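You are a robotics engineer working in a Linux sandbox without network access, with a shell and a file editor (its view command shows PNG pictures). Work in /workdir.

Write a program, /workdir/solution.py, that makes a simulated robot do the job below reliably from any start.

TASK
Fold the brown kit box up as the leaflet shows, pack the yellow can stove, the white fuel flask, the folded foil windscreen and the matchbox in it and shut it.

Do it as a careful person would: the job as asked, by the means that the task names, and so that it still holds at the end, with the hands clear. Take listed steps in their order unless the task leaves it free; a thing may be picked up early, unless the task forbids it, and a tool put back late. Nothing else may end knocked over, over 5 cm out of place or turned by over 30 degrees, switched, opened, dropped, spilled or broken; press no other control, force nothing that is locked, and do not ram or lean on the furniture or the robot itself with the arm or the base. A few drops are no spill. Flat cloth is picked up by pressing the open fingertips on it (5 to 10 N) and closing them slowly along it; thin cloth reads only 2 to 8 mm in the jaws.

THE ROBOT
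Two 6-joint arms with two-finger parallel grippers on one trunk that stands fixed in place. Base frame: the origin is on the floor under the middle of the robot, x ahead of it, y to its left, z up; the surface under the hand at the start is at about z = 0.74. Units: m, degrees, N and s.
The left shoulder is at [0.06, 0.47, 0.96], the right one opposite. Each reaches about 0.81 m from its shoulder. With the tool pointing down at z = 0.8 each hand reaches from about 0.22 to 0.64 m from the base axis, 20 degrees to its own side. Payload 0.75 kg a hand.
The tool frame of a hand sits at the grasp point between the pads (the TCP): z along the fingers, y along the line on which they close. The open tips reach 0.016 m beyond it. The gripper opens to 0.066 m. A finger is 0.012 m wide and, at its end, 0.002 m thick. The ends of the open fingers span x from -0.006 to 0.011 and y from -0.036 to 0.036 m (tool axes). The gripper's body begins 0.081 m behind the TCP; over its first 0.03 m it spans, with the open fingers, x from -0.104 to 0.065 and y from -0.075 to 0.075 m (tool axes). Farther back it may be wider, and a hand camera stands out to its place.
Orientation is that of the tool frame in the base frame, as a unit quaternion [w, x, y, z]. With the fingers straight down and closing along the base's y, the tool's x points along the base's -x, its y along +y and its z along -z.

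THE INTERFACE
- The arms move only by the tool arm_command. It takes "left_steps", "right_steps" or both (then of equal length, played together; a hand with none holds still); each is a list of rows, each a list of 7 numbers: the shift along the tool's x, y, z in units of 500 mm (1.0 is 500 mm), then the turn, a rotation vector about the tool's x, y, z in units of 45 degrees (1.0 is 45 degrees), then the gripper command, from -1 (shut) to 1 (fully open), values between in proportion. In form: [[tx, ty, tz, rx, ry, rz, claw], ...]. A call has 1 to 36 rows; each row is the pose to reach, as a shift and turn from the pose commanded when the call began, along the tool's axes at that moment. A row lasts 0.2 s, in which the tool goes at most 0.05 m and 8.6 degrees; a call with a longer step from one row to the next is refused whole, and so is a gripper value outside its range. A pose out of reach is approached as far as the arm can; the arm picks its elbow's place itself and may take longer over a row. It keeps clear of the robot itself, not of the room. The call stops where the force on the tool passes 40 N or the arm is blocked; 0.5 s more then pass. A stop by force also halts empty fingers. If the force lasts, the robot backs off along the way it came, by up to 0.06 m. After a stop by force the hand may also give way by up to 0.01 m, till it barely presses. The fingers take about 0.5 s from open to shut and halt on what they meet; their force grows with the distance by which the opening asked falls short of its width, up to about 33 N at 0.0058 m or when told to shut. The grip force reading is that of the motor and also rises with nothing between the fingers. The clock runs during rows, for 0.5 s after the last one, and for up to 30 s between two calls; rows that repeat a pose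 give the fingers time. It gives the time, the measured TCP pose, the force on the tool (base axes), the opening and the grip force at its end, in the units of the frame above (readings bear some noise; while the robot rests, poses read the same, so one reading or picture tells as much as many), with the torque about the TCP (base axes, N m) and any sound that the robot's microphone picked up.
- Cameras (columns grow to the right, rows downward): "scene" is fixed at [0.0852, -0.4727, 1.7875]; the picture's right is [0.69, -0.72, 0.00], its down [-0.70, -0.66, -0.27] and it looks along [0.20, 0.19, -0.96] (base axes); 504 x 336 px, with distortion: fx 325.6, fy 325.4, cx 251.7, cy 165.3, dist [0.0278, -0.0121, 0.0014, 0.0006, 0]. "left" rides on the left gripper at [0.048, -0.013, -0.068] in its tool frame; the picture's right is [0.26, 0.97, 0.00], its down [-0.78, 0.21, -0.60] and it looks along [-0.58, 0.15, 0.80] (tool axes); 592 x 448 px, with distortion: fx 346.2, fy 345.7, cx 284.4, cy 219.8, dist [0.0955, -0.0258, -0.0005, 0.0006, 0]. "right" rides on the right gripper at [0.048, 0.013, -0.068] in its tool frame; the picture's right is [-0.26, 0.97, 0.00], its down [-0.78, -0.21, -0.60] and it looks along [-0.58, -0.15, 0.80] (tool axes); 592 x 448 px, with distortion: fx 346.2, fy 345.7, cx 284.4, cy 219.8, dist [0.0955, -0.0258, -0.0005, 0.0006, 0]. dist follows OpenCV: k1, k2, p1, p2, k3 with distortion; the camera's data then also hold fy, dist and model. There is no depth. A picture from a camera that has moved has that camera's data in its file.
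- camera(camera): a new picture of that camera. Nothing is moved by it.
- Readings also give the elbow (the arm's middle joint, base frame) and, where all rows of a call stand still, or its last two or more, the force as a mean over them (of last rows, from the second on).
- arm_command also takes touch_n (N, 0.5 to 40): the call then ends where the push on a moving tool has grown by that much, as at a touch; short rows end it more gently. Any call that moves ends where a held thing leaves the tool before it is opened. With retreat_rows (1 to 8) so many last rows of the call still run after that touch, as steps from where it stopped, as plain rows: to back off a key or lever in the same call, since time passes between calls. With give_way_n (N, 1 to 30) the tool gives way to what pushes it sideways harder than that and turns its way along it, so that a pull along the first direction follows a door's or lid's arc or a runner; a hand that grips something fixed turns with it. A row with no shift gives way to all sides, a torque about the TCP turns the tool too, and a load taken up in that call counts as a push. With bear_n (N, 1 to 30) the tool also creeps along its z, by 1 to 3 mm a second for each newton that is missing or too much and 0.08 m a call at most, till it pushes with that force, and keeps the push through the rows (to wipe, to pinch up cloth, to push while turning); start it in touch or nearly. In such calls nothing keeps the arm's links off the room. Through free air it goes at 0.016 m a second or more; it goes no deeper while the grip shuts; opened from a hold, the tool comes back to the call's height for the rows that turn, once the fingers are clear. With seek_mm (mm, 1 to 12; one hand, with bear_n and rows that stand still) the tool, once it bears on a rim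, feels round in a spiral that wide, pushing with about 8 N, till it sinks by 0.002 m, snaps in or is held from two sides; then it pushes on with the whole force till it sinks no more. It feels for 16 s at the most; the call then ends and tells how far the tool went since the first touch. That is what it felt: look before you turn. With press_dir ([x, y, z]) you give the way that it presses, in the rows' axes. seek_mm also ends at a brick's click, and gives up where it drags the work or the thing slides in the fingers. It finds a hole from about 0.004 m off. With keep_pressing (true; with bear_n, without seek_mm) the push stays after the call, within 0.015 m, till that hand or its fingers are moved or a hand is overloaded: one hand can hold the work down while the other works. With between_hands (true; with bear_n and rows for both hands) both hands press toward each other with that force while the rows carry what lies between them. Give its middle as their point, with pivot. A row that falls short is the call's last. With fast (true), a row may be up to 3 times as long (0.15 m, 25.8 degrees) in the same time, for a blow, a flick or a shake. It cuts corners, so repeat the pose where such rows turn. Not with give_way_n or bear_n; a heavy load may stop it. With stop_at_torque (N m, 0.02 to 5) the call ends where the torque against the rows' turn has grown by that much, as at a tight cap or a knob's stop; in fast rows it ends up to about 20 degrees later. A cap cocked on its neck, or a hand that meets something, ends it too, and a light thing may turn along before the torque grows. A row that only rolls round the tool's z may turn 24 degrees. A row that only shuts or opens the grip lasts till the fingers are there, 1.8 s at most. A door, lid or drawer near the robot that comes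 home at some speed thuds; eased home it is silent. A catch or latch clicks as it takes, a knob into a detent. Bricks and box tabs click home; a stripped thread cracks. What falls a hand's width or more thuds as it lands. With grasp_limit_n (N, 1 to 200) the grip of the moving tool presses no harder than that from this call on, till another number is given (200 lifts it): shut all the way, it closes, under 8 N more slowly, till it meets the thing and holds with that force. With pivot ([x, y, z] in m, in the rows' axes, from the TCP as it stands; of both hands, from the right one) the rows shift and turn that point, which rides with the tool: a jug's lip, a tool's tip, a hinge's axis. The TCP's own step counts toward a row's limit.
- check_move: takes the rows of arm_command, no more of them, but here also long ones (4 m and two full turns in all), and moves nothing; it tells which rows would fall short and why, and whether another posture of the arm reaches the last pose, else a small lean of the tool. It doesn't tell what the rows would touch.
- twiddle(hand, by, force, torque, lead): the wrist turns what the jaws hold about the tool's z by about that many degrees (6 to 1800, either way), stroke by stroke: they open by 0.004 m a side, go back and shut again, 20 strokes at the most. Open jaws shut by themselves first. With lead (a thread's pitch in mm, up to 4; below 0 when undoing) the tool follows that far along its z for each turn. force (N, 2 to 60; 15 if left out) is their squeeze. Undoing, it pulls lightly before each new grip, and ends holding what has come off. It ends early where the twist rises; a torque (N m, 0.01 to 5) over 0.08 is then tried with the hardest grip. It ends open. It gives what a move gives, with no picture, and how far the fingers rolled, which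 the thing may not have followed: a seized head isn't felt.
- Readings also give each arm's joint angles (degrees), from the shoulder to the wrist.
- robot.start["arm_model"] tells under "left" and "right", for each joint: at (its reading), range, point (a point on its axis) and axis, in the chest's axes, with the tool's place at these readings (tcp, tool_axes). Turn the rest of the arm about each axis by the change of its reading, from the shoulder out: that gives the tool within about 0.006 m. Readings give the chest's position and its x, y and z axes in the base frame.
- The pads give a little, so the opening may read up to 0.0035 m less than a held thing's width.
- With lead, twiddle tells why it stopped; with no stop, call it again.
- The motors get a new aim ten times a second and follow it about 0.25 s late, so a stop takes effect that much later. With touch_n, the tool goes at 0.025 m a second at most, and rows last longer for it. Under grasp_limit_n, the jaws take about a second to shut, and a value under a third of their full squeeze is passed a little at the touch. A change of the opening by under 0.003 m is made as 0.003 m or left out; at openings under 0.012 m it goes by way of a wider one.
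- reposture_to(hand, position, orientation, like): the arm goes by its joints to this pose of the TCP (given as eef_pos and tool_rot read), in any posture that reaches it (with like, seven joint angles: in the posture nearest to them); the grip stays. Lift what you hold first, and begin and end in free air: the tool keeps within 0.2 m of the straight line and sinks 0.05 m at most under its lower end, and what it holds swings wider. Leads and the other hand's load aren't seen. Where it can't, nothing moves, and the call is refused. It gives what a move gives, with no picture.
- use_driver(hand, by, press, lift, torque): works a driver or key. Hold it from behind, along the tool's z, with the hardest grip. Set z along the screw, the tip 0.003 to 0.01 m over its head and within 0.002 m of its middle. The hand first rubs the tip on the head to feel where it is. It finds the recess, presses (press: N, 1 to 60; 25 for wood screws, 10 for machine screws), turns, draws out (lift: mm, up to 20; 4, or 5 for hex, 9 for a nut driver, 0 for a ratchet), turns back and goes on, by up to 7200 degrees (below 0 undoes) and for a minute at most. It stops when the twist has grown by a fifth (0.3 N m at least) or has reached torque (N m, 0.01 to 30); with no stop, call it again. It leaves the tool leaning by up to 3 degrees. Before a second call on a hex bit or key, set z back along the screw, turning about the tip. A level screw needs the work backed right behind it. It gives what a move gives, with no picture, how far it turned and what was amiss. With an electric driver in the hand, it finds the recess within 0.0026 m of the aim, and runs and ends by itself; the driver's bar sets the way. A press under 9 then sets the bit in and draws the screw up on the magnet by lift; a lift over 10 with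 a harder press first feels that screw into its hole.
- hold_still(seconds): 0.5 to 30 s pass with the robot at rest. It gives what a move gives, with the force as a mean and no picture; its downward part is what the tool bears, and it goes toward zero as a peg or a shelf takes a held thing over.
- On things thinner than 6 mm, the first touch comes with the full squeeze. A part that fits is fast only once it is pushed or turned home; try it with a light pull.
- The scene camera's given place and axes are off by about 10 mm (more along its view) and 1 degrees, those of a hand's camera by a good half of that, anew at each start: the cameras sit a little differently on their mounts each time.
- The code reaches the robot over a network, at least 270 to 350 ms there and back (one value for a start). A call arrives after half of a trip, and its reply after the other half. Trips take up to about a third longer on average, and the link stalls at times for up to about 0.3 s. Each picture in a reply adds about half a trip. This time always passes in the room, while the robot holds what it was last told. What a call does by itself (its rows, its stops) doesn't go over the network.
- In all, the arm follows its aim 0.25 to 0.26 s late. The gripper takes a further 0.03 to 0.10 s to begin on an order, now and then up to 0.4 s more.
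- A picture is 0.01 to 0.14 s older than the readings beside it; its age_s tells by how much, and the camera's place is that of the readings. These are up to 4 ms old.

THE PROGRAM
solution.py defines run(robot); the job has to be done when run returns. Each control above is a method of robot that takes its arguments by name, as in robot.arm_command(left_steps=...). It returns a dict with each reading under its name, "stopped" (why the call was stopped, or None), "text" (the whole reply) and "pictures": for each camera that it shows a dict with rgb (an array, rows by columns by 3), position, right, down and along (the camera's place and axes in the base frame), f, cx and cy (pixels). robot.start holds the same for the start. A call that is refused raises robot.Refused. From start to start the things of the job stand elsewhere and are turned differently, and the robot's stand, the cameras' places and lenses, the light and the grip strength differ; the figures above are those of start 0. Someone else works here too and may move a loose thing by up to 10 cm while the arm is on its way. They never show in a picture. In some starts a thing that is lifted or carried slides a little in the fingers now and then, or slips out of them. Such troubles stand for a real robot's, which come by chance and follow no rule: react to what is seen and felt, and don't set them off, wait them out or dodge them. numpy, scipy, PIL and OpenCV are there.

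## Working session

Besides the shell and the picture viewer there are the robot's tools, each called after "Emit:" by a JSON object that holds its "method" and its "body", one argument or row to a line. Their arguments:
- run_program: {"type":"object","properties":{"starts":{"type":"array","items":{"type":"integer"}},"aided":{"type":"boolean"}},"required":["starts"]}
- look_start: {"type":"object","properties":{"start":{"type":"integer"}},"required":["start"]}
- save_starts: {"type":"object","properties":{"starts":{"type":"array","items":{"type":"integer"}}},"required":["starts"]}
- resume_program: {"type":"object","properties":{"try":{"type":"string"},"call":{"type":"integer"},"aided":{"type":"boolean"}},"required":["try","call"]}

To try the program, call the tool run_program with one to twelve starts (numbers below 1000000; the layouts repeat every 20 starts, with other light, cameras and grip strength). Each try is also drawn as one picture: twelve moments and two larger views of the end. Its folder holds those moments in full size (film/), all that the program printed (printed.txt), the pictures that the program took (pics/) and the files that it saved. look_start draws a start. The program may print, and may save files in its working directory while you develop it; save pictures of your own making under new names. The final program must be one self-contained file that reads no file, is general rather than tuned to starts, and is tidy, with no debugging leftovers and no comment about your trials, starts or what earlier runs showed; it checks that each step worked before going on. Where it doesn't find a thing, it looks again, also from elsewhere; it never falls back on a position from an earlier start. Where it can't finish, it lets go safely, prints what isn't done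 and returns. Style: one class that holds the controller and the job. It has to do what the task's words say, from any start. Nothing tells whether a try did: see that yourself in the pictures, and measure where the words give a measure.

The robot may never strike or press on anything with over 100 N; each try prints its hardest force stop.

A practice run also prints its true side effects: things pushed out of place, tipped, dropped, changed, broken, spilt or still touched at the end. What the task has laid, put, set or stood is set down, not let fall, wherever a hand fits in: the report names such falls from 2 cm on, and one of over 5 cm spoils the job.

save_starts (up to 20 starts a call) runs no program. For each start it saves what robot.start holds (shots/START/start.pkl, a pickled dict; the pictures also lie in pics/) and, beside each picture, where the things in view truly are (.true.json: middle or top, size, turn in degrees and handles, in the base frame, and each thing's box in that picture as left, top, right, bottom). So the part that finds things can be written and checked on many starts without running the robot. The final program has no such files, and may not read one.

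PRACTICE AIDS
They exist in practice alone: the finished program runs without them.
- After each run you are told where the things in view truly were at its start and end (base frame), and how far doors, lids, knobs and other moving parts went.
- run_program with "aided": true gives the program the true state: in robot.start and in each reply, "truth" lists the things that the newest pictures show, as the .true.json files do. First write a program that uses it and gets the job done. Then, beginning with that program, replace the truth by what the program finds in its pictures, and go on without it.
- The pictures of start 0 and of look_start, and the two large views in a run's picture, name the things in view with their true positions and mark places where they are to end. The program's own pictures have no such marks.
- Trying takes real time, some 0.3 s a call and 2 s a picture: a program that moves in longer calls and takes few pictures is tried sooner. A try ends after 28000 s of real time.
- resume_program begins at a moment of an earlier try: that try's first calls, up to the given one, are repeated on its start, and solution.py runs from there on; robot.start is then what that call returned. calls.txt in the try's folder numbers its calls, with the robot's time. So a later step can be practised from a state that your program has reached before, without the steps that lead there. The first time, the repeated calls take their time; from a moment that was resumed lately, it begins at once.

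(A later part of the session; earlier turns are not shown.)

```bash
cd /workdir; cat src/p7_lid.py; cat src/p4_fold.py
```

```text
    # ------------------------------------------------------------------ the lid
    def on_lid(self, back, lid, along=.1825, out=0):
        """A point so far along the lid and off its outer face, with the back wall and the lid at these angles."""
        b, f = np.radians([back, back + lid])
        return self.at(0, -.0965 - .053 * np.cos(b) - along * np.cos(f) - out * np.sin(f),
                       CARD / 2 + .053 * np.sin(b) + along * np.sin(f) - out * np.cos(f))

    def hold_pose(self, back=0):
        """The left hand round the near side wall, leaning toward its own shoulder."""
        r = self.axes @ rot(X, -47)
        return self.at(-.0965, .05, .038) + r[:, 2] * (TIP + back), r @ tool_frame(-Z, X)

    def hold_box(self):
        """Take the near side wall from above with the left hand; returns whether it is between the fingers."""
        self.swing('right', PARK['right'] + Z * .11, DOWN, OPEN)
        p, r = self.hold_pose()
        self.swing('left', self.hold_pose(.07)[0] + Z * .04, r, .05)
        self.move('left', (p + Z * .045,))
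        self.settle('left', .002, 2)
        self.move('left', (p,), step=.008, rest=1)
        self.move('left', (None, None, 0), grasp_limit_n=200, rest=3)
        self.move('left', (None, None, None, -Z * 10), rest=1)
        self.say('holding', 'left')
        return self.reply['left_width'] > .001

    def let_box_go(self):
        self.move('left', (None, None, .03, np.zeros(3)), (None,), (self.aim('left')[0] + Z * .02,),
                  (self.hold_pose(.05)[0] + Z * .04,), (self.hold_pose(.12)[0] + Z * .04,), step=.02)

    def raise_back(self):
        """Lift the lid by its flap till the back wall stands, and let it sink to where it stays."""
        self.locate((0, -.15), .34)
        flap = self.angle('flap')

        def pose(total, height=.024):
            back = np.interp(total, [0, 40, 112], [0, 26, 80])
            r = self.axes @ rot(X, -min(total + flap - 90, 48))
            return self.on_lid(back, total - back) + r[:, 2] * (height + TIP), r @ tool_frame(-Z, Y) @ turn

        turn = np.eye(3)
        turn = self.best_turn([pose(a) for a in range(0, 113, 16)])
        self.go_over(*pose(0, .07), .04)
        self.move('right', pose(0, .07), pose(0))
        self.move('right', (None, None, 0), grasp_limit_n=12, rest=3)
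        for part in np.array_split(np.arange(4, 113, 4), 3):
            self.move('right', *[pose(a) for a in part], step=.012, rest=1)
            self.pic('scene'); self.say(f'raised {part[-1]}')
        self.wait(10)
        self.move('right', *[pose(a) for a in np.arange(112, 55, -4)], step=.012)
        self.move('right', (None, None, .03), rest=2)
        self.move('right', pose(56, .08), (pose(56, .08)[0] + Z * .04,))
        self.pic('scene'); self.say('released')
        self.expect({'back wall': 36, 'lid': 10, 'flap': 71}, 8)

    def shut_lid(self):
        """Push the lid over from behind, tuck the flap with the other finger and press it home."""
        self.locate((0, -.08), .38)
        self.outward = -self.axes[:, 1]
        back, lid = self.angle('back wall'), self.angle('lid')

        def pose(back, lid, tilt=-42, wide=0, along=.152, out=.003):
            return *self.tip_pose(self.on_lid(back, lid, along, out), tilt, wide / 2), wide

        self.turn = np.eye(3)
        self.turn = self.best_turn([pose(*a)[:2] for a in ((back, lid), (90, 54), (90, 54, 5), (90, 81, 46))])
        p, r, _ = pose(back, lid, along=.2, out=.05)
        self.swing('right', [*p[:2], TABLE + .3], r, 0)
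        self.move('right', (p, r), pose(back, lid, along=.11, out=.03))
        self.say('behind')
        pushing = [pose(back + (90 - back) * s, lid + (40 - lid) * s, along=.11 + .025 * s)
                   for s in np.linspace(0, 1, 10)]
        pushing += [pose(90, 47, along=.144), pose(90, 54)]
        forking = ([pose(90, 54, -42, w) for w in np.linspace(0, .064, 9)]
                   + [pose(90, 54, t, .064) for t in range(-40, 7, 5)])
        self.move('right', *pushing, step=.012)
        self.pic('scene'); self.say('54')
        self.move('right', *forking, rest=1)
        self.pic('scene', 'right'); self.say('forked')
        self.move('right', *[pose(90, 54, np.interp(w, [.033, .046], [19, 5]), w) for w in np.linspace(.064, .033, 11)],
                  rest=1, grasp_limit_n=10)
        self.say('tucked')
        self.let_box_go()
        self.say('left off')
        way = [pose(90, a, a - 35, np.interp(a, [54, 72], [.03, .021]), np.interp(a, [54, 72], [.152, .158]))
               for a in (*range(57, 82, 3), 81)]
        self.play({'right': self.line('right', way, .012, 6),
                   'left': self.line('left', [(self.aim('left')[0] + [0, .2, .06],)], .04, 6)})
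        self.pic('scene', 'right'); self.say('in')
        self.park('left')
        if self.above_aim('right') > .011:
            self.move('right', *way[::-1], *forking[::-1], *pushing[::-1], (p, r), ([*p[:2], TABLE + .3],), step=.012)
            return False
        self.move('right', *[pose(90, 81, t, w) for t, w in zip(np.linspace(46, 0, 10), np.linspace(.034, .04, 10))],
                  rest=1)
        self.pic('scene'); self.say('level')
        self.move('right', *[pose(90, 81, -3, w) for w in np.linspace(.04, .016, 5)], pose(90, 90, -3, .016),
                  step=.006, rest=1)
        self.settle('right', .003, 2)
        self.pic('scene'); self.say('down')
        self.wait(15)
        self.move('right', (None, None, None, np.zeros(3)), (self.aim('right')[0] + Z * .1,), step=.005)
        self.pic('scene', 'right'); self.say('off')
        return True

    def stays_shut(self):
        """Look at the lid and press it down where it is ajar; returns False if it has sprung open."""
        for bearing in (0, 70, -50, 30):
            self.expect({'back wall': 88, 'flap': 88, 'far wing': 91, 'near wing': 91,
                         'far back ear': 89, 'near back ear': 89}, 1.5)
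            self.expect({'lid': 90}, 12)
            self.doubt(PLACE, [.008, .015, 2.5])
            picture = self.look('right', self.origin, .36, bearing)
            if self.find_good([picture], 'stove', self.origin, .075)[0] > .4:
                return False
            if self.follow(picture):
                if self.angle('back wall') + self.angle('lid') > 177:
                    return True
                p = self.at(0, .055, .058 + TIP)
                self.go_over(p, DOWN, 0, .2)
                self.move('right', (p,), step=.01)
                self.wait(20)
                self.move('right', (p + Z * .1,), step=.008)
        raise Trouble('the lid is not seen to lie level')

    def close(self):
        for _ in range(5):
            self.place_box(MEETING_PLACE, (.012, .02), (0, 0), .36)
            if not self.hold_box():
                self.let_box_go()
                self.park('left')
                continue
            if self.angle('back wall') < 15:
                self.raise_back()
            if self.shut_lid() and self.stays_shut():
                return
            self.expect({'back wall': 42, 'lid': 36}, 15)
            self.expect({'flap': 73}, 6)
        raise Trouble('the lid is not shut')

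    # ------------------------------------------------------------------ the job
    def fold_sides(self):
        self.fold_up('far side', WALL_PLACE, (.0965, .065), X, .0525, 84, 160)
        self.fold_up('near side', SIDE_PLACE, (-.0965, .02), -X, .0525, 84, 160)

    def fold_ears(self):
        for side, end in ((1, 1), (1, -1), (-1, -1), (-1, 1)):
            self.fold_ear(side, end)

    def fold_lid_edges(self):
        self.fold_up('flap', LID_PLACE, (0, -.332), -Y, .0455, 88, 170)
        self.fold_up('far wing', LID_PLACE, (.092, -.255), X, .0425, 92, 170)
        self.fold_up('near wing', WING_PLACE, (-.092, -.255), -X, .0425, 92, 170)

    def withdraw(self):
        """Put back what is carried, let go of the rest and take both hands away."""
        for hand in HANDS:
            self.target[hand] = self.read_joints(hand)
            carrying = hand in self.taken_at and self.opening[hand] == 0 and self.reply[hand + '_width'] > .03
            with contextlib.suppress(Trouble, self.robot.Refused):
                if carrying:
                    p, axes = self.taken_at[hand]
                    self.swing(hand, [*p[:2], CARRY], axes)
                    self.move(hand, (p,), step=.008, rest=1)
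                self.move(hand, (None, None, min(self.reply[hand + '_width'] + .02, OPEN), np.zeros(3)), rest=3)
                self.move(hand, (self.aim(hand)[0] + Z * .06,))
            with contextlib.suppress(Trouble, self.robot.Refused):
                self.park(hand)

    def work(self):
        """Do the steps in their order; one that goes wrong is begun afresh, but not for ever."""
        steps = [('find the blank', self.calibrate), ('fold the sides up', self.fold_sides),
                 ('fold the ears in', self.fold_ears), ('roll the front wall over', self.fold_front),
                 ('fold the flap and the wings', self.fold_lid_edges), ('pack the goods', self.pack),
                 ('shut the lid', self.close)]
        setbacks = 0
        while steps and setbacks < 3:
            try:
                self.say('STEP ' + steps[0][1].__name__)
                steps[0][1]()
                del steps[0]
            except (Trouble, self.robot.Refused) as trouble:
                print(f'Could not {steps[0][0]}: {trouble}')
                self.say(f'TROUBLE {trouble}')
                setbacks += 1
                self.withdraw()
        if steps:
            print('Not done:', ', '.join(name for name, _ in steps))
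        else:
            self.park('right')
            print('The box is folded, packed and shut.')

    # ------------------------------------------------------------------ folding
    def at(self, x, y, z):
        """A point of the box, z above the table."""
        return self.origin + self.axes @ [x, y, z]

    def best_turn(self, poses):
        """Of the two ways to turn the hand about its fingers, the one that suits the joints through poses."""
        options = []
        for flip in (np.eye(3), rot(Z, 180)):
            q, margin = None, np.inf
            for p, r in poses:
                q = inverse('right', p, r @ flip, q)
                margin = min(margin, joint_margin(q))
            roll = inverse('right', poses[0][0], poses[0][1] @ flip)[5] - self.target['right'][5]
            options.append((min(margin, 25) - abs(roll) / 50, flip))
        return max(options, key=lambda option: option[0])[1]

    def go_over(self, p, axes, opening, height=.12):
        """Bring the right hand over a place, clear of the box on its way."""
        self.rise('right', TABLE + height)
        self.swing('right', [*p[:2], max(p[2], TABLE + height)], axes, opening)

    def bear(self, force):
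        """With the tips down, push till about that force is felt."""
        for _ in range(3):
            miss = force - self.reply['right_contact_force'][2]
            if abs(miss) < 3:
                break
            push = np.clip(.7 * miss - self.push['right'][2], 6, force + 5)
            self.move('right', (None, None, None, -Z * push), rest=1)

    def press(self, p, axes, force):
        """Set the tips down and bear on them; returns how much higher than aimed they came to rest."""
        self.move('right', (p + Z * .004, axes))
        self.move('right', (p, axes, None, -Z * 4), step=.003, rest=1)
        rise = self.pose('right')[0][2] - p[2]
        self.move('right', (p + Z * rise, axes, None, -Z * force * .6), rest=1)
        self.bear(force)
        return self.pose('right')[0][2] - p[2]

    def place_box(self, place, tolerances, *view):
        """Look at the box and move it till its floor and its lid are within their tolerances of the place."""
        for attempt in range(8):
            self.locate(*view)
            spots = np.array([[np.clip(.31 - self.at(0, y, 0)[0], 0, .07), y, CARD + TIP] for y in (0, -.25)])
            shifts = np.array([[*place[:2], TABLE] + rot(Z, place[2]) @ spot - self.at(*spot) for spot in spots])
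            misses = np.linalg.norm(shifts, axis=1)
            if (misses < np.multiply(tolerances, 1 + attempt // 4)).all():
                return
            if self.angle('far side') > 80 and 'far side' in self.folded:
                self.shift_box(place)
            elif shifts[1, 0] < -.07 and shifts[0, 1] < -.03:    # draw the lid in first, clear of what lies beyond it
                self.drag_box(spots[1], shifts[1] - Y * shifts[0, 1], spots[1, 1])
            else:
                i = int(misses[1] > misses[0] + .005 and self.at(*spots[1])[0] > .295)
                self.drag_box(spots[i], shifts[i], (spots[i] - spots[1 - i])[1])
        raise Trouble('the box does not slide to where it can be worked on')

    def drag_box(self, spot, shift, lever):
        """Drag the blank by pressing on a spot that lies so far ahead of the one about which it should turn.
        The tips slide a little on the card, so they go farther than the shift; near the shoulder they trail
        the wrist, so that they do not dig in."""
        p = self.at(*spot)
        turn = np.degrees(np.arcsin(np.clip(-shift @ self.axes[:, 0] / lever, -.6, .6)))
        radius = (p - SHOULDER['right']) * [1, 1, 0]
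        axes = rot(np.cross(Z, unit(radius)), np.interp(np.linalg.norm(radius), [.27, .42], [22, 0])) @ DOWN
        axes = axes @ self.best_turn([(p, axes)])
        self.go_over(p, axes, 0)
        goal = p + shift / .82 + Z * self.press(p, axes, 15)
        stopped = self.move('right', (goal, rot(Z, turn) @ axes), step=.012, turn=3, rest=1)
        miss = (goal - self.pose('right')[0]) * [1, 1, 0]
        if not stopped and np.linalg.norm(miss) > .006:
            self.move('right', (self.aim('right')[0] + miss,), step=.006, rest=1)
        self.say('slid')
        end, yaw = self.pose('right')[0], self.state[PLACE][2] + turn * .4
        self.state[PLACE] = *(p + .78 * (end - p) - rot(Z, yaw) @ spot)[:2], yaw
        self.doubt(PLACE, np.array([.2, .2, 70]) * np.linalg.norm(shift))
        self.move('right', (end, None, None, np.zeros(3)), (end + Z * .1,))

    def shift_box(self, place):
        """Slide the box by its far wall."""
        spot, r = np.array([.098, -.02, .034 + TIP]), tool_frame(-Z, X)
        p, goal, axes = self.at(*spot), [*place[:2], TABLE] + rot(Z, place[2]) @ spot, rot(Z, place[2])
        r = r @ self.best_turn([(p, self.axes @ r), (goal, axes @ r)])
        self.go_over(p, self.axes @ r, .03)
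        self.move('right', (p + Z * .03,), (p, self.axes @ r))
        self.move('right', (None, None, 0), grasp_limit_n=20, rest=2)
        self.move('right', (None, None, None, -Z * 3), (goal, axes @ r), step=.012, turn=3, rest=1)
        self.move('right', (None, None, .03, np.zeros(3)), (None,), (None,), (goal + Z * .07,))
        self.say('shifted')
        self.forget(PLACE, place, [.004, .004, 3])

    def tip_pose(self, point, tilt, off):
        """The tool across the crease in work, leaning inward by tilt, with the spot that lies
        so far outward of the middle between its tips at the point."""
        lean = rot(np.cross(self.outward, Z), tilt)
        return point + lean @ (Z * TIP - self.outward * off), lean @ tool_frame(-Z, self.outward) @ self.turn

    def tip_now(self, off):
        p, axes = self.pose('right')
        return p + axes[:, 2] * TIP + axes[:, 1] * np.sign(axes[:, 1] @ self.outward) * off

    def catch_flat(self, edge, wide):
        """Bring the outer tip against the edge of a flat panel and the inner one down on the card;
        returns the tilt at which both bear."""
        about, tilt = np.cross(self.outward, Z), -6
        spot = edge + self.outward * .006
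        self.move('right', (*self.tip_pose(spot + Z * .01, tilt, wide / 2), wide))
        self.move('right', (*self.tip_pose(spot, tilt, wide / 2), None, -Z * 3), step=.003, rest=1)
        spot = edge - self.outward * .005 + Z * (self.tip_now(wide / 2) - edge)[2]
        for lift in (.0005, .0015, .0025):
            self.move('right', (*self.tip_pose(spot + Z * lift, tilt, wide / 2), None, np.zeros(3)), step=.004, rest=1)
            if (self.tip_now(wide / 2) - spot) @ self.outward < .003:
                break
        self.tips('pushed')
        spot[:2] = self.tip_now(wide / 2)[:2]
        self.move('right', (*self.tip_pose(spot, tilt, wide / 2), None, -Z * 14), rest=1)
        self.tips('pressed')
        first = self.reply['right_wrist_torque'] @ about
        while tilt < 1 and first - self.reply['right_wrist_torque'] @ about < .45:
            tilt += .5
            self.move('right', self.tip_pose(spot, tilt, wide / 2), rest=1)
        self.bear(PIN)
        self.tips(f'level {tilt}')
        self.pin = spot - rot(about, tilt) @ self.outward * wide
        return tilt

    def catch_raised(self, edge, wide, clear=.007):
        """Bring the outer finger against the edge of a raised panel and the inner tip down on the card."""
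        spot = edge + Z * (CARD + .003)
        self.move('right', (*self.tip_pose(spot + self.outward * clear, 0, wide / 2), wide))
        self.move('right', self.tip_pose(spot - self.outward * .002, 0, wide / 2), step=.004)
        self.pin = edge + Z * CARD - self.outward * (wide + .002)
        self.pin[2] += self.press(*self.tip_pose(self.pin, 0, -wide / 2), PIN)
        self.tips('pressed')
        return 0

    def unpin(self, height):
        self.move('right', (*self.tip_pose(self.pin + Z * .005, 0, -OPEN / 2), OPEN, np.zeros(3)),
                  *[self.tip_pose(self.pin + Z * up + self.outward * .004, 0, -OPEN / 2) for up in (.01, height)])

    def release(self, tilt, force):
        """Open the hand and roll it upright on its inner tip before lifting it; a tilted tip can catch in a crease."""
        way = zip(np.linspace(tilt, 0, 12), np.linspace(self.reply['right_width'], OPEN, 12))
        self.move('right', (None, None, None, -Z * (force + 2)),
                  *[(*self.tip_pose(self.pin, t, -w / 2), w, -Z * force) for t, w in way][1:], turn=4)
        self.unpin(.1)

    def stroke(self, hinge, length, angle, goal, flat):
        """Pin the card inside the crease, catch the panel's edge and swing it up toward the goal angle;
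        returns False if the edge slips off the finger before the card takes a set."""
        def span(degrees, tilt):
            """The opening at which the outer finger meets the panel."""
            a, t = np.radians([degrees, tilt])
            if degrees - tilt < 90:
                return inside * np.cos(t) + length * np.cos(a - t) + CARD / 2 * np.sin(a - t)
            return (inside * np.sin(a) + CARD * (.5 - .5 * np.cos(a))) / np.sin(a - t)

        inside = 0
        reach = max(span(min(angle, 90), 0), .004)
        inside = .006 if flat else max(min(OPEN - .002 - reach, .82 * length), .003)
        wide, edge = reach + inside, hinge + self.outward * reach
        self.turn = np.eye(3)
        self.turn = self.best_turn([self.tip_pose(edge, t, 0) for t in range(0, MAX_TILT + 1, 6)])
        self.go_over(*self.tip_pose(edge + self.outward * .007, 0, wide / 2), wide)
        tilt = self.catch_flat(edge, wide) if flat else self.catch_raised(edge, wide)
        for _ in range(3):
            self.move('right', (*self.tip_pose(self.pin, tilt, .0005 - wide / 2), wide - .006),
                      grasp_limit_n=GRIP, rest=3)
            if self.reply['right_finger_force'] > 3 or inside < .007 or angle > 40:
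                break
            inside, wide = inside - .005, wide - .005
        if angle < 40:
            inside = max(inside + np.clip(self.reply['right_width'] + .001 - wide, -.005, 0), .003)
        wide = reach + inside
        self.tips('closed')
        way = [(0, t, wide) for t in np.arange(tilt + .5, .5, .5)] if flat else []
        steepest = min(MAX_TILT, np.degrees(np.arcsin(min(.55 * length / inside, 1))))
        goal = min(goal, 90 + steepest
                   + np.degrees(np.arcsin(min((inside * np.cos(np.radians(steepest)) - CARD) / length, 1))))
        up_the_finger = length * np.sin(np.radians(angle))
        for degrees in np.linspace(angle, goal, int((goal - angle) / 5) + 2)[1:]:
            x, z = inside + length * np.cos(np.radians(degrees)), length * np.sin(np.radians(degrees))
            rolling = np.degrees(np.arctan2(z, x) - np.arcsin(min(up_the_finger / np.hypot(x, z), 1)))
            if rolling > steepest and degrees - steepest < 45:
                break
            tilt = min(max(tilt, rolling if degrees - tilt < 52 else 0, degrees - 65), steepest)
            way.append((degrees, tilt, span(degrees, tilt)))
        push = -self.push['right'][2]
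        for part in np.array_split(way, (len(way) + 3) // 4):
            rows = []
            for angle, tilt, wide in part:
                firm = np.interp(angle - tilt, [40, 60], [1, 0])
                pin = self.pin + self.outward * DRAG * tilt * firm + Z * .0025 * np.sin(np.radians(max(tilt, 0)))
                rows.append((*self.tip_pose(pin, tilt, .0005 - wide / 2), wide - .004 - .004 * firm,
                             -Z * push * (.7 + .3 * firm)))
            self.move('right', *rows, turn=2 if flat else 4, rest=1, grasp_limit_n=GRIP if angle < 110 else 20)
            self.say(f' to {angle:.0f} tilt {tilt:.0f} w {wide*1e3:.0f}')
            if (flat or angle < 38) and self.reply['right_finger_force'] < 1.5:
                self.pin = self.tip_now(-self.reply['right_width'] / 2)
                self.release(tilt, 4)
                return angle >= 38
            push = np.clip(push + .6 * (PIN * (.7 + .3 * firm) - self.reply['right_contact_force'][2]), 8, 27)
        self.wait(8 if angle > 90 else 4)
        self.release(tilt, 6)
        self.say(' released')
        return True

    def fold_up(self, name, place, crease, outward, length, rest, goal, lead=0):
        """Fold the panel of that length up from the crease, stroke by stroke, till it rests at about that angle."""
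        view = ((crease[0], crease[1] * .75) if outward[0] else (0, crease[1] + min(outward[1], 0) * .05),
                .3, -90 * outward[0])
        slipped = False
        if name in self.folded:
            return
        for _ in range(16):
            tolerance = .012 if outward[0] < 0 and self.angle(name) < 7 else .03
            self.place_box(place, (.05, tolerance) if PANELS[name][0] == 'lid' else (tolerance, .045), *view)
            angle = 0 if slipped and self.angle(name) < 24 else max(self.angle(name), 0)
            if angle > rest:
                return self.folded.add(name)
            rest -= 1.5 * (angle > rest - 15)
            self.outward = self.axes @ outward
            slipped = not self.stroke(self.at(*crease, 0), length, angle + lead, goal,
                                      angle < 7 and not lead) and not lead
            self.expect({name: 3 if slipped else min(angle * 1.6 + 14, rest + 2)}, 20)
            self.unsettle(*[NAMES[i] for i in family(name)[1:]], sigma=8 if angle > 50 else 2)
            self.state[PLACE] -= self.outward * .007 * (not slipped)
        raise Trouble(f'the {name} does not stay up')

    def fold_ear(self, side, end):
        """Take an ear by its faces and turn it in, well past square; bearing on it keeps the box from turning along."""
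        wall = 'far' if side > 0 else 'near'
        name = wall + (' front ear' if end > 0 else ' back ear')

        def pose(degrees, height=.027):
            r = self.axes @ lean @ rot(Z, side * end * degrees)
            return hinge + r @ [0, end * .035, height + TIP], r @ tool_frame(-Z, X) @ turn

        for _ in range(4):
            self.place_box(WALL_PLACE, (.035, .05), (side * .03 + .02, end * .08))
            start = self.angle(name)
            if start > 72:
                return
            lean = rot(Y, side * (90 - self.angle(wall + ' side')))
            hinge, turn = self.at(side * .0965, end * .0935, CARD / 2), np.eye(3)
            turn = self.best_turn([pose(a) for a in np.linspace(start, 145, 9)])
            self.go_over(*pose(start, .08), .04)
            self.move('right', pose(start, .08), pose(start))
            self.move('right', (None, None, 0), grasp_limit_n=20, rest=2)
            self.move('right', (None, None, None, -Z * 6), *[pose(a) for a in np.linspace(start, 145, 19)],
                      turn=8, rest=1)
            self.say(' ear folded')
            self.wait(8)
            self.move('right', *[pose(a) for a in np.linspace(145, 90, 8)], (None, None, None, np.zeros(3)), turn=8)
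            self.move('right', (None, None, .03), rest=1)
            self.move('right', pose(90, .08))
            self.say(' ear released')
            self.expect({name: 82}, 30)
        raise Trouble('an ear does not stay folded in')
```

```bash
cd /workdir; cat src/p0_head.py src/p1_motion.py; cat src/p2_vision.py
```

```text
"""Fold a roll-end mailer box, pack four goods in it and shut it."""
import contextlib
import itertools
import re

import cv2
import numpy as np
from scipy.ndimage import gaussian_filter1d
from scipy.spatial.transform import Rotation

# ---- arms: waist, shoulder, elbow, forearm roll, wrist pitch, tool roll (degrees)
HANDS = ('left', 'right')
OTHER = {'left': 'right', 'right': 'left'}
SHOULDER = {'left': np.array([.06, .47, .96]), 'right': np.array([.06, -.47, .96])}
MIRROR = {'left': np.array([-1, 1, 1, -1, 1, -1]), 'right': np.ones(6)}
UPPER, FORE, HAND = np.hypot(.06, .3), .3, .1998
BEND = np.degrees(np.arctan2(.06, .3))
Q_LOW = np.array([-170, -95, 24, -168, -100, -168])
Q_HIGH = np.array([170, 67, 172, 168, 122, 168])
FRICTION = np.array([.2, .52, .5, .14, .15, .3])     # how far each joint trails its command
STIFFNESS = np.array([1.4, 4.5, 4., .4, .8, .3])     # N m per degree
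OPEN, TIP = .066, .0165
TABLE, CARD = .74, .003
STAND = .183                                         # the hands stay farther ahead than this
BOARD = (.17, .28, .009)
# where the box lies (x, y, yaw) for work on its walls, on its lid, and with both hands
WALL_PLACE, LID_PLACE, MEETING_PLACE = (.43, -.385, -4), (.4, -.385, 3), (.372, -.277, 0)
# and so that a fingertip beside the near side or the near wing is clear of the table's edge
SIDE_PLACE, WING_PLACE = (.452, -.385, -8), (.428, -.385, 2)
MAX_TILT, PIN, GRIP, DRAG = 42, 23, 10, .00025
CARRY = TABLE + .105
FORK = .055                                          # where along the front wall the right hand works
PARK = {'left': np.array([.33, .30, .96]), 'right': np.array([.36, -.47, .96])}
# length, width and height of each good, and the force to grip it with
GOODS = {'stove': ((.058, .058, .045), 10), 'flask': ((.086, .046, .024), 8),
         'matchbox': ((.053, .036, .017), 4), 'windscreen': ((.095, .04, .018), 4)}
BERTHS = {'stove': (-.048, -.04), 'flask': (.033, -.042), 'windscreen': (.03, .036), 'matchbox': (-.053, .036)}
# two rounds of views over the table: the point looked at, the bearing and the lean
SURVEYS = [[(.4, .2, -90, -20), (.4, .1, -120, -20), (.35, .05, -30, -10), (.35, .25, 0, -20)],
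           [(.5, .2, -30, 0), (.48, .05, -50, 0), (.35, .15, -60, 0), (.35, -.05, -75, 0)]]
BODY = np.array([[.06, 0, -.055], *itertools.product((-.104, -.05, 0, .065), (-.075, -.025, .025, .075), [-.081])])
DOWN = np.diag([-1., 1., -1.])
X, Y, Z = np.eye(3)


def rot(axis, degrees):
    c, s = np.cos(np.radians(degrees)), np.sin(np.radians(degrees))
    x, y, z = axis
    k = np.array([[0, -z, y], [z, 0, -x], [-y, x, 0]])
    return np.eye(3) + s * k + (1 - c) * k @ k


def from_rotvec(v):
    return Rotation.from_rotvec(v).as_matrix()


def to_rotvec(m):
    return Rotation.from_matrix(m).as_rotvec()


def unit(v):
    return np.asarray(v, float) / np.linalg.norm(v)


def tool_frame(along, closing):
    """Tool axes from the direction of the fingers and the line on which they close."""
    z = unit(along)
    y = unit(closing - z * np.dot(closing, z))
    return np.array([np.cross(y, z), y, z]).T


def links(hand, q):
    """Tool pose, and a point and the axis of each joint."""
    a = rot(Z, q[0])
    elbow = SHOULDER[hand] + a @ rot(Y, q[1]) @ [.06, 0, .3]
    b = a @ rot(Y, q[1] + q[2] - 90)
    wrist = elbow + b[:, 0] * FORE
    c = b @ rot(X, q[3]) @ rot(Y, q[4])
    axes = c @ rot(X, q[5]) @ rot(Y, 90)
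    return (wrist + axes[:, 2] * HAND, axes,
            np.array([SHOULDER[hand], SHOULDER[hand], elbow, wrist, wrist, wrist]),
            np.array([a[:, 2], a[:, 1], a[:, 1], b[:, 0], c[:, 1], c[:, 0]]))


def forward(hand, q):
    return links(hand, q)[:2]


def inverse(hand, p, axes, near=None):
    """Joint angles for a tool pose; a pose beyond reach shows as a straight elbow."""
    w = p - axes[:, 2] * HAND - SHOULDER[hand]
    d = np.clip(np.linalg.norm(w), .02, UPPER + FORE - 1e-5)
    waist = np.degrees(np.arctan2(w[1], w[0]))
    inner = np.degrees(np.arccos((UPPER ** 2 + FORE ** 2 - d * d) / (2 * UPPER * FORE)))
    lift = np.degrees(np.arccos((UPPER ** 2 + d * d - FORE ** 2) / (2 * UPPER * d)))
    shoulder = 90 - np.degrees(np.arctan2(w[2], np.hypot(w[0], w[1]))) - lift - BEND
    elbow = 180 - inner + BEND
    m = (rot(Z, waist) @ rot(Y, shoulder + elbow - 90)).T @ axes @ rot(Y, -90)
    wrist = np.degrees([np.arctan2(m[1, 0], -m[2, 0]), np.arccos(np.clip(m[0, 0], -1, 1)),
                        np.arctan2(m[0, 1], m[0, 2])])
    if near is not None:
        both = np.array([wrist, wrist * [1, -1, 1] + [180, 0, 180]])
        both = (both - near[3:] + 180) % 360 - 180 + near[3:]
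        wrist = both[np.abs(both - near[3:]).sum(1).argmin()]
    return np.array([waist, shoulder, elbow, *wrist])


def joint_margin(q):
    return np.minimum(q - Q_LOW, Q_HIGH - q).min(-1)


def gravity_sag(hand, q):
    """How far the joints hang below their command."""
    _, axes, points, joint_axes = links(hand, q)
    masses = [((points[1] + points[2]) / 2, .8, 1), ((points[2] + points[3]) / 2, .9, 2),
              (points[3] + axes[:, 2] * .09, .9, 5)]
    torque = np.array([sum(joint_axes[j] @ np.cross(c - points[j], -9.8 * m * Z)
                           for c, m, last in masses if j <= last) for j in range(6)])
    return torque * [0, .08, .15, .7, .25, 0]


class Trouble(Exception):
    """A step did not work."""


class KitBoxPacker:
    def __init__(self, robot):
        self.robot = robot
        self.reply = robot.start
        self.random = np.random.default_rng(0)
        self.state, self.spread = np.zeros(FOLDS.stop), np.zeros((FOLDS.stop, FOLDS.stop))
        self.state[PLACE] = WALL_PLACE
        self.mount, self.card_tone, self.fingers_seen = {}, {}, set()
        self.board, self.goods, self.taken_at, self.mislaid = None, {}, {}, False
        self.command, self.target, self.lag, self.trim, self.push, self.opening = {}, {}, {}, {}, {}, {}
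        self.clicks, self.folded, self.locked = 0, set(), {}
        self.adrift = set(HANDS)                         # hands whose commanded pose is known only roughly
        for hand in HANDS:
            self.resync(hand)
            self.opening[hand] = OPEN
            (p, axes), picture = self.read_pose(hand), robot.start['pictures'][hand]
            turn = Rotation.from_matrix(np.array([picture['right'], picture['down'], picture['along']]).T).as_matrix()
            self.mount[hand] = (picture['position'] - p) @ axes, axes.T @ turn
            self.doubt(ARM[hand], ARM_SPREAD)

    @property
    def offset(self):
        """The true joint angles less their readings."""
        return {hand: self.state[ARM[hand]][:6] for hand in HANDS}

    @property
    def origin(self):
        return np.array([*self.state[PLACE][:2], TABLE])

    @property
    def axes(self):
        return rot(Z, self.state[PLACE][2])

    # ------------------------------------------------------------------ motion
    def read_pose(self, hand):
        w, x, y, z = self.reply[hand + '_tool_rot']
        return np.array(self.reply[hand + '_eef_pos']), Rotation.from_quat([x, y, z, w]).as_matrix()

    def read_joints(self, hand):
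        coarse = np.delete(self.reply[hand + '_joint angles'], 2) * MIRROR[hand]
        return inverse(hand, self.read_pose(hand)[0], forward(hand, coarse)[1], coarse)

    def pose(self, hand):
        """Where the tool truly is."""
        return forward(hand, self.read_joints(hand) + self.offset[hand])

    def aim(self, hand):
        """Where the tool was last sent."""
        return forward(hand, self.target[hand] + self.offset[hand])

    def above_aim(self, hand):
        return self.pose(hand)[0][2] - self.aim(hand)[0][2]

    def resync(self, hand):
        self.command[hand] = self.read_pose(hand)
        self.target[hand] = self.read_joints(hand)
        self.lag[hand], self.trim[hand], self.push[hand] = np.zeros(6), np.zeros(6), np.zeros(3)

    def recover(self, hands):
        """After a stop the robot holds the hands about where they are."""
        for hand in hands:
            self.resync(hand)
            self.adrift.add(hand)

    def reposture(self, hand, q):
        """Go to a posture by the robot's own joint move, which also fixes the commanded pose."""
        p, axes = forward(hand, q)
        x, y, z, w = Rotation.from_matrix(axes).as_quat()
        with contextlib.suppress(self.robot.Refused):
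            self.note(self.robot.reposture_to(hand=hand, position=list(p), orientation=[w, x, y, z],
                                              like=list(np.insert(q * MIRROR[hand], 2, 0))))
            self.resync(hand)
            self.command[hand] = p, axes
            self.adrift.discard(hand)

    def line(self, hand, way, step, turn):
        """Rows (joints, opening, push) through the poses of way; None keeps a value."""
        (p0, r0), q = self.aim(hand), self.target[hand] + self.offset[hand]
        opening, push0, rows = self.opening[hand], self.push[hand], []
        for point in way:
            p, r, wide, push = (*point, None, None, None)[:4]
            p, r = p0 if p is None else np.asarray(p, float), r0 if r is None else r
            opening = opening if wide is None else wide
            push = push0 if push is None else np.asarray(push, float)
            v = to_rotvec(r0.T @ r)
            n = int(max(np.linalg.norm(p - p0) / step, np.degrees(np.linalg.norm(v)) / turn,
                        np.linalg.norm(push - push0) / 4)) + 1
            for s in np.arange(1, n + 1) / n:
                q = inverse(hand, p0 + s * (p - p0), r0 @ from_rotvec(s * v), q)
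                rows.append((q - self.offset[hand], opening, push0 + s * (push - push0)))
            p0, r0, push0 = p, r, push
        return rows

    def commanded(self, hand, q, push):
        """The pose to command so that the joints come to rest at q and the tips push as asked."""
        self.lag[hand] = np.clip(self.lag[hand] + 4 * (q - self.target[hand]), -FRICTION, FRICTION)
        self.target[hand], self.push[hand] = q, push
        p, axes, points, joint_axes = links(hand, q)
        torque = (joint_axes * np.cross(p + axes[:, 2] * TIP - points, push)).sum(1)
        return forward(hand, q + self.lag[hand] + self.trim[hand] - gravity_sag(hand, q) + torque / STIFFNESS)

    def play(self, rows, carrying=False, **options):
        """Send rows (a list for each hand); returns why the robot stopped early, or None.
        Card that slips in the fingers is no reason to stop, unless something is being carried."""
        if min(joint_margin(q) for own in rows.values() for q, _, _ in own) < -4:
            raise Trouble('a move is beyond the reach of an arm')
        count = max(map(len, rows.values()))
        queue = self.subdivide({hand: [(*self.commanded(hand, q, push), wide)
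                                       for q, wide, push in own + own[-1:] * (count - len(own))]
                                for hand, own in rows.items()})
        while next(iter(queue.values())):
            steps = {hand: self.steps(hand, poses[:36]) for hand, poses in queue.items()}
            n = min(map(len, steps.values()))
            self.note(self.robot.arm_command(**{hand + '_steps': steps[hand][:n] for hand in steps}, **options))
            stopped = self.reply['stopped']
            slipped = stopped and not carrying and re.search(r'row (\d+).*left the tool', stopped)
            earlier = dict(self.command)
            for hand, poses in queue.items():
                for _ in range(min(int(slipped[1]), n) if slipped else n):
                    earlier[hand] = self.command[hand]
                    *self.command[hand], self.opening[hand] = poses.pop(0)
            if slipped:
                count = 1 + len(next(iter(queue.values())))
                for hand in HANDS:
                    queue[hand] = ([(*self.command[hand], self.opening[hand])] * count + queue.get(hand, []))[-count:]
                    self.halted(hand, earlier[hand])
                queue = self.subdivide(queue)
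            elif stopped or any('out of reach' in key for key in self.reply):
                self.recover(HANDS if stopped else queue)
                return stopped or 'out of reach'
        return None

    def steps(self, hand, poses):
        """The rows of one call, which end before the tool has turned half round."""
        p0, r0 = self.command[hand]
        rows = [[*(r0.T @ (p - p0) / .5), *np.degrees(to_rotvec(r0.T @ r)) / 45,
                 float(np.clip(2 * wide / OPEN - 1, -1, 1))] for p, r, wide in poses]
        return list(itertools.takewhile(lambda row: np.linalg.norm(row[3:6]) < 3.6, rows))

    def halted(self, hand, earlier):
        """A stop in mid-row makes the pose of that moment the command; the joints run on a little beyond it."""
        q = self.read_joints(hand)
        overrun = 1.25 * (inverse(hand, *self.command[hand], q) - inverse(hand, *earlier, q))
        sag = gravity_sag(hand, q)
        self.command[hand] = forward(hand, q - np.clip(overrun, sag - FRICTION, sag + FRICTION))
        self.adrift.add(hand)

    def subdivide(self, queue):
        """Split the rows that are longer than the robot takes."""
        out = {hand: [] for hand in queue}
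        before = {hand: self.command[hand] for hand in queue}
        for row in zip(*queue.values()):
            steps = {hand: (p - before[hand][0], to_rotvec(before[hand][1].T @ r), wide)
                     for hand, (p, r, wide) in zip(queue, row)}
            n = 1 + int(max(max(np.linalg.norm(d) / .048, np.linalg.norm(v) / .146) for d, v, _ in steps.values()))
            for hand, (d, v, wide) in steps.items():
                p0, r0 = before[hand]
                out[hand] += [(p0 + d * s, r0 @ from_rotvec(v * s), wide) for s in np.arange(1, n + 1) / n]
                before[hand] = out[hand][-1][:2]
        return out

    def move(self, hand, *way, step=.02, turn=6, rest=0, **options):
        rows = self.line(hand, way, step, turn)
        return self.play({hand: rows + rows[-1:] * rest}, **options)

    def swing(self, hand, p, axes, opening=None):
        """Go to a pose along a straight line in joint space."""
        q0, q1 = self.target[hand], inverse(hand, np.asarray(p, float), axes) - self.offset[hand]
        p0 = forward(hand, q0)[0]
        n = 1 + int(max(np.abs(q1 - q0).max() / 7, np.linalg.norm(p - p0) / .04))
        wide, self.trim[hand] = self.opening[hand] if opening is None else opening, np.zeros(6)
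        stopped = self.play({hand: [(q0 + (q1 - q0) * s, wide, np.zeros(3)) for s in np.arange(1, n + 1) / n]})
        if hand in self.adrift:
            self.reposture(hand, q1)
        return stopped

    def rise(self, hand, height=CARRY):
        p = self.aim(hand)[0]
        if p[2] < height - .01:
            self.move(hand, ([*p[:2], height],), step=.025)

    def park(self, hand):
        if np.linalg.norm(self.aim(hand)[0] - PARK[hand]) > .02:
            self.rise(hand)
            self.swing(hand, PARK[hand], DOWN, OPEN)

    def settle(self, hand, tolerance=.001, tries=3):
< truncated lines 313-400 >
...   def pixels_in(state):
            turns, shifts = panel_frames(state)
            return project(picture, self.camera(picture, state),
                           (turns[panel] @ local[..., None])[..., 0] + shifts[panel])

        return pixels_in, unit_rows(along[use])[:, ::-1] * [1, -1], kind[use], width[use], panel

    def finger_edges(self, picture, state):
        """As box_edges, for the ends of the fingers."""
        a, b, c, d = FINGER
        ends = [(a, b, np.linspace(.6, .96, 16)), (b, c, np.linspace(.2, .8, 12)), (c, d, np.linspace(.04, .4, 16))]
        points, along = [np.array([v * [1, side, 1] for side in (1, -1) for v in column]) for column in
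                         zip(*[(p + (q - p) * s, q - p) for p, q, shares in ends for s in shares])]
        along = self.finger_pixels(picture, state, points + along * .01) - self.finger_pixels(picture, state, points)
        outward = unit_rows(along)[:, ::-1] * [1, -1] * np.sign(points[:, 1:2])
        none = np.zeros(len(points), int)
        return lambda s, shift=0: self.finger_pixels(picture, s, points - shift), outward, none, none, none

    def fit(self, picture, edges, state, reach):
        """Move the state so that the edges fall on those of the picture, up to reach pixels away.
        Returns the state, its covariance and, for each edge point, how well it is borne out (nan if covered)."""
        pixels_in, normals, kinds, widths, _ = edges
        prior, spread = self.state, self.spread
        if len(normals) < 10:
            return state.copy(), spread, np.full(len(normals), np.nan)
        pixels, sigma = pixels_in(state), np.sqrt(np.diag(spread))
        slopes = np.array([((pixels_in(state + nudge * 1e-3) - pixels) * normals).sum(1) * 1e3 / s
                           if s else np.zeros(len(pixels))
                           for nudge, s in zip(np.diag(sigma), sigma)]).T
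        values, vectors = np.linalg.eigh(spread / np.outer(sigma + 1e-12, sigma + 1e-12))
        root = sigma[:, None] * vectors * np.sqrt(values.clip(0))
        effect, base = slopes @ root, slopes @ (prior - state)
        where, weight, free = edge_peaks(picture, pixels, normals, kinds, widths, reach)
        rows = np.arange(len(pixels))
        gram = effect.T @ effect / len(pixels)
        guess = np.linalg.solve(np.eye(len(gram)) + gram * 400, -effect.T @ base / len(pixels) * 400)
        if reach > 8:
            crowd = guess[None]
            for blur in np.geomspace(reach / 2.5, 1.5, 8):
                clutter = (weight.sum(1, keepdims=True) + .8) / (free.sum(1, keepdims=True) + 40)
                odds = np.where(free,
                                np.log(.3 + .7 * gaussian_filter1d(weight, max(blur / 2.5, 1), axis=1) / clutter), 0)
                odds = np.pad(odds, ((0, 0), (1, 1)))
                scatter = np.linalg.cholesky(np.linalg.inv(np.eye(len(guess)) + 6 * gram / blur ** 2))
                crowd = np.vstack([crowd, crowd[self.random.integers(len(crowd), size=1200)]
                                   + self.random.normal(size=(1200, len(guess))) @ scatter.T * .8])
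                index = (crowd @ effect.T + base + reach + 1.5).clip(0, 2 * reach + 2).astype(int)
                crowd = crowd[np.argsort((crowd ** 2).sum(1) / 2 - .2 * odds[rows, index].sum(1))[:20]]
            guess = crowd[0]
        for blur in np.geomspace(3, .8, 8):
            odds = edge_odds(where, weight, free, base + effect @ guess, blur)
            share = odds / (odds.sum(1, keepdims=True) + .3)
            trust = .2 / blur ** 2
            information = np.eye(len(guess)) + effect.T @ (effect * share.sum(1)[:, None]) * trust
            guess = np.linalg.solve(information, effect.T @ (share * (where - base[:, None])).sum(1) * trust)
        index = (base + effect @ guess + reach + .5).clip(0, 2 * reach).astype(int)
        return (prior + root @ guess, root @ np.linalg.inv(information) @ root.T,
                np.where(free[rows, index], share.sum(1), np.nan))

    def scan(self, picture, state, name, skip):
        """The angle of a panel at which the picture fits best."""
        i, scores = FOLDS.start + NAMES.index(name), {}
        sigma = np.sqrt(self.spread[i, i])
        for angle in np.arange(max(state[i] - 3 * sigma, 0), min(state[i] + 3 * sigma, 108), 2.5):
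            trial = state.copy()
            trial[i] = angle
            pixels_in, normals, kinds, widths, _ = self.box_edges(picture, trial, skip, 0)
            where, weight, free = edge_peaks(picture, pixels_in(trial), normals, kinds, widths, 4)
            odds = edge_odds(where, weight, free, np.zeros(len(where)), 1.5).sum(1)
            scores[angle] = .2 * np.log(.3 + odds)[free[:, 4]].sum() - ((angle - state[i]) / sigma) ** 2 / 2
        return max(scores, key=scores.get)

    def doubt(self, part, sigma):
        """Make part of the state less certain by sigma."""
        index = np.arange(len(self.state))[part]
        self.spread[index, index] += np.square(sigma)

    def forget(self, part, value, sigma):
        self.state[part] = value
        self.spread[part], self.spread[:, part] = 0, 0
        self.doubt(part, sigma)

    def see_fingers(self, picture):
        """Learn from the fingertips how the camera sits."""
        pixels_in, outward = self.finger_edges(picture, self.state)[:2]
        shifts = np.mgrid[-10:11, -10:11, -10:11].reshape(3, -1).T * .0018
        pixels = pixels_in(self.state, shifts[:, None])[:, ::3]
        outside, inside = [sample(picture['tones'], pixels + outward[::3] * away) for away in (6, -6)]
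        state = self.state.copy()
        state[ARM[picture['hand']]][6:9] += shifts[np.tanh((outside - inside) @ [2, 2, 2]).sum(1).argmax()]
        for reach in (8, 5):
            state, spread, support = self.fit(picture, self.finger_edges(picture, state), state, reach)
        if np.nanmean(support) > .6:
            self.state, self.spread = state, spread
            self.fingers_seen.add(picture['hand'])
            self.mask_fingers(picture, True)

    def track(self, picture, state, reaches):
        """Update the state by a picture, beginning at a guess; returns how well the picture bears the box out."""
        self.forget(PLAY, 0, PLAY_SPREAD)
        vague = self.vague()
        for reach in reaches:
            edges = self.box_edges(picture, state, sum(map(family, vague), []), reach)
            state = self.fit(picture, edges, state, reach)[0]
        for i, name in enumerate(vague):
            state[FOLDS][NAMES.index(name)] = self.scan(picture, state, name, sum(map(family, vague[i + 1:]), []))
        for reach in (6, 4):
            edges = self.box_edges(picture, state, [], 0)
            state, spread, support = self.fit(picture, edges, state, reach)
        self.support = support; self.edges = edges; self.trial = state
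        self.state, self.spread, seen = state, spread, ~np.isnan(support)
        for name in vague:
            own = support[seen & np.isin(edges[4], family(name)) & (edges[2] < 2)]
            if own.sum() < max(6, .5 * len(own)):
                self.unsettle(name)
        return support[seen].sum() / max(seen.sum(), 45)

    def vague(self):
        return [name for name, variance in zip(NAMES, np.diag(self.spread)[FOLDS]) if variance > 100]

    def unsettle(self, *names, sigma=30):
        """These panels may stand at any angle now."""
        self.expect({name: self.angle(name) for name in names}, sigma)

    def expect(self, angles, sigma):
        """These panels should stand at about these angles now."""
        for name, angle in angles.items():
            self.forget(FOLDS.start + NAMES.index(name), angle, sigma)

    def angle(self, name):
        return self.state[FOLDS][NAMES.index(name)]

    def top_view(self, picture, corner, shape, cell, height):
        """The picture's tones on a level plane (rows along x), and where they are known."""
        grid = np.dstack([*np.mgrid[:shape[0], :shape[1]] * cell, np.zeros(shape)]) + [*corner, height]
        pixels = project(picture, self.camera(picture, self.state), grid)
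        return sample(picture['tones'], pixels), sample(picture['free'], pixels) > .99

    def find_box(self, picture, cell=.004):
        """Search the table for the box's shape in the card's redness; returns the state that has it there."""
        corner = np.array([.05, -.9])
        view, known = self.top_view(picture, corner, (170, 270), cell, TABLE + CARD)
        red = view[..., 1] - np.median(view[40:130, ..., 1][known[40:130]])
        known = np.float32(cv2.erode(np.uint8(known & (np.abs(red) < .13)), np.ones((3, 3))))
        red = (red - cv2.GaussianBlur(red * known, (0, 0), 12) / (cv2.GaussianBlur(known, (0, 0), 12) + 1e-6)) * known
        eye, state, best = self.camera(picture, self.state)[0], self.state.copy(), []
        for yaw in range(-60, 61, 2):
            state[PLACE.start + 2], shape = yaw, np.zeros((221, 221), np.float32)
            for outline, turn, shift in zip(OUTLINES, *panel_frames(state)):
                rays = outline @ turn.T + shift - eye
                shadow = (eye + rays * (TABLE + CARD - eye[2]) / rays[:, 2:])[:, :2] - state[PLACE][:2]
                cv2.fillPoly(shape, [np.int32((shadow[:, ::-1] / cell + 110) * 16)], 1, shift=4)
            kernel = cv2.GaussianBlur(shape, (0, 0), 1.5) - cv2.GaussianBlur(shape, (0, 0), 8)
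            score = cv2.filter2D(red.clip(-.04, .04), -1, kernel, borderType=cv2.BORDER_CONSTANT)[40:140, 70:220]
            best.append((score.max(),
                         *(np.unravel_index(score.argmax(), score.shape) + np.array([40, 70])) * cell + corner, yaw))
        state[PLACE] = max(best)[1:]
        return state

    def view_pose(self, hand, point, distance, bearing=0, lean=0):
        """The tool pose from which the camera sees the point just short of the fingertips."""
        axes, place = rot(Z, bearing) @ rot(Y, -lean) @ DOWN, self.mount[hand][0]
        return point - axes @ (place + unit([-.4, -9 * place[1], .91]) * distance), axes

    def can_view(self, hand, *view):
        p, axes = self.view_pose(hand, *view)
        q = inverse(hand, p, axes)
        return joint_margin(q) > 6 and q[4] > 15 and p[0] > .24 and p[1] > -.79

    def near_view(self, hand, point, aside, nearest):
        """A view of the point, turned so far aside from the arm's direction, as nearly from that distance as can be."""
        x, y, _ = point - SHOULDER[hand]
        options = [(point, distance, np.degrees(np.arctan2(y, x)) + aside, lean)
                   for distance in np.arange(nearest, .6, .04) for lean in (0, 10, 20, 30, -20)]
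        return next((view for view in options if self.can_view(hand, *view)), None)

    def snap(self, name):
        return self.develop(self.robot.camera(camera=name)['pictures'][name], name)

    def look(self, hand, *view):
        self.rise(hand)
        self.swing(hand, *self.view_pose(hand, *view), OPEN)
        if self.reply[hand + '_width'] < OPEN - .002:
            self.move(hand, (None, None, OPEN), rest=3)
        return self.snap(hand)

    def follow(self, picture, least=.78):
        """Search a picture for the box, ever farther from where it was; returns whether it fits at least that well."""
        state, spread = self.state, self.spread
        best = least, state, spread
        for doubt, reaches in ((0, (28, 10)), (.02, (48, 24, 10)), (.05, (40, 24, 10))):
            self.state, self.spread = state.copy(), spread.copy()
            self.doubt(PLACE, [doubt, doubt, 400 * doubt])
            score = self.track(picture, self.find_box(picture) if doubt > .03 else self.state, reaches)
            if score > best[0]:
                best = score + .015, self.state, self.spread
            if score > .87:
                break
        _, self.state, self.spread = best
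        if self.state is not state and picture['hand'] not in self.card_tone:
            view, known = self.top_view(picture, self.origin[:2] - .06, (30, 30), .004, TABLE + CARD)
            if known.mean() > .3:
                self.card_tone[picture['hand']] = np.median(view[known], 0)[1:]
        return self.state is not state

    def locate(self, focus=(0, 0), distance=.3, bearing=0):
        """Look at the box till its place and all its angles are known."""
        self.doubt(PLACE, [.008, .008, 2.5])
        sigma = np.where(self.state[FOLDS] > 8, 3, .5) * (np.arange(len(NAMES)) > 0)
        self.doubt(FOLDS, sigma * (np.diag(self.spread)[FOLDS] < sigma ** 2))
        self.expect(self.locked, .7)
        found = False
        for share, farther, turn in ((1, 0, bearing), (.6, .04, bearing / 2 + 30), (.5, .04, -60),
                                     (.4, .1, 70), (.4, .1, 0)):
            view = self.at(*np.multiply(focus, share), 0), distance + farther, turn
            if self.can_view('right', *view):
                found = self.follow(self.look('right', *view)) or found
                if found and not self.vague():
                    return
        if not found:
            self.state[PLACE] = self.find_box(self.snap('scene'))[PLACE]
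            if not self.follow(self.look('right', np.maximum(self.at(0, -.05, 0), [.4, -1, 0]), .42)):
                raise Trouble('the box is not to be seen')
        self.unsettle(*self.vague(), sigma=8)

    def calibrate(self):
        """Find the flat blank, and learn from views of it how far the joints and the cameras are off."""
        self.park('left')
        self.park('right')
        self.forget(PLACE, self.find_box(self.snap('scene'))[PLACE], [.025, .025, 2.5])
        for point in [self.at(.03, -.06, 0)] + [(.42, y, TABLE) for y in (-.38, -.23, -.53)]:
            picture = self.look('right', np.maximum(point, [.4, -1, 0]), .45)
            self.see_fingers(picture)
            if self.follow(picture):
                break
        else:
            raise Trouble('the box is not to be seen')
        for spot, *view in (((0, 0), .3, 0, 0), ((0, .08), .24, 70, 0), ((0, .05), .28, 100, 20),
                            ((0, 0), .26, 135, -15), ((0, .1), .2, -40, -10), ((0, -.1), .28, -100, 20),
                            ((0, -.27), .24, -70, 0), ((0, -.25), .28, 0, -20)):
            if self.can_view('right', self.at(*spot, 0), *view):
                self.follow(self.look('right', self.at(*spot, 0), *view))
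        self.park('right')
        self.calibrate_left(((0, .4), (-35, .3), (35, .3), (0, .2)))
        self.park('left')

    def calibrate_left(self, views):
        """Look at the front of the box with the left hand."""
        for view in filter(None, [self.near_view('left', self.at(0, .1, 0), *view) for view in views]):
            picture = self.look('left', *view)
            if 'left' not in self.fingers_seen:
                self.see_fingers(picture)
            self.follow(picture, .75)
        if 'left' not in self.card_tone:
            raise Trouble('the left hand does not see the box')
```

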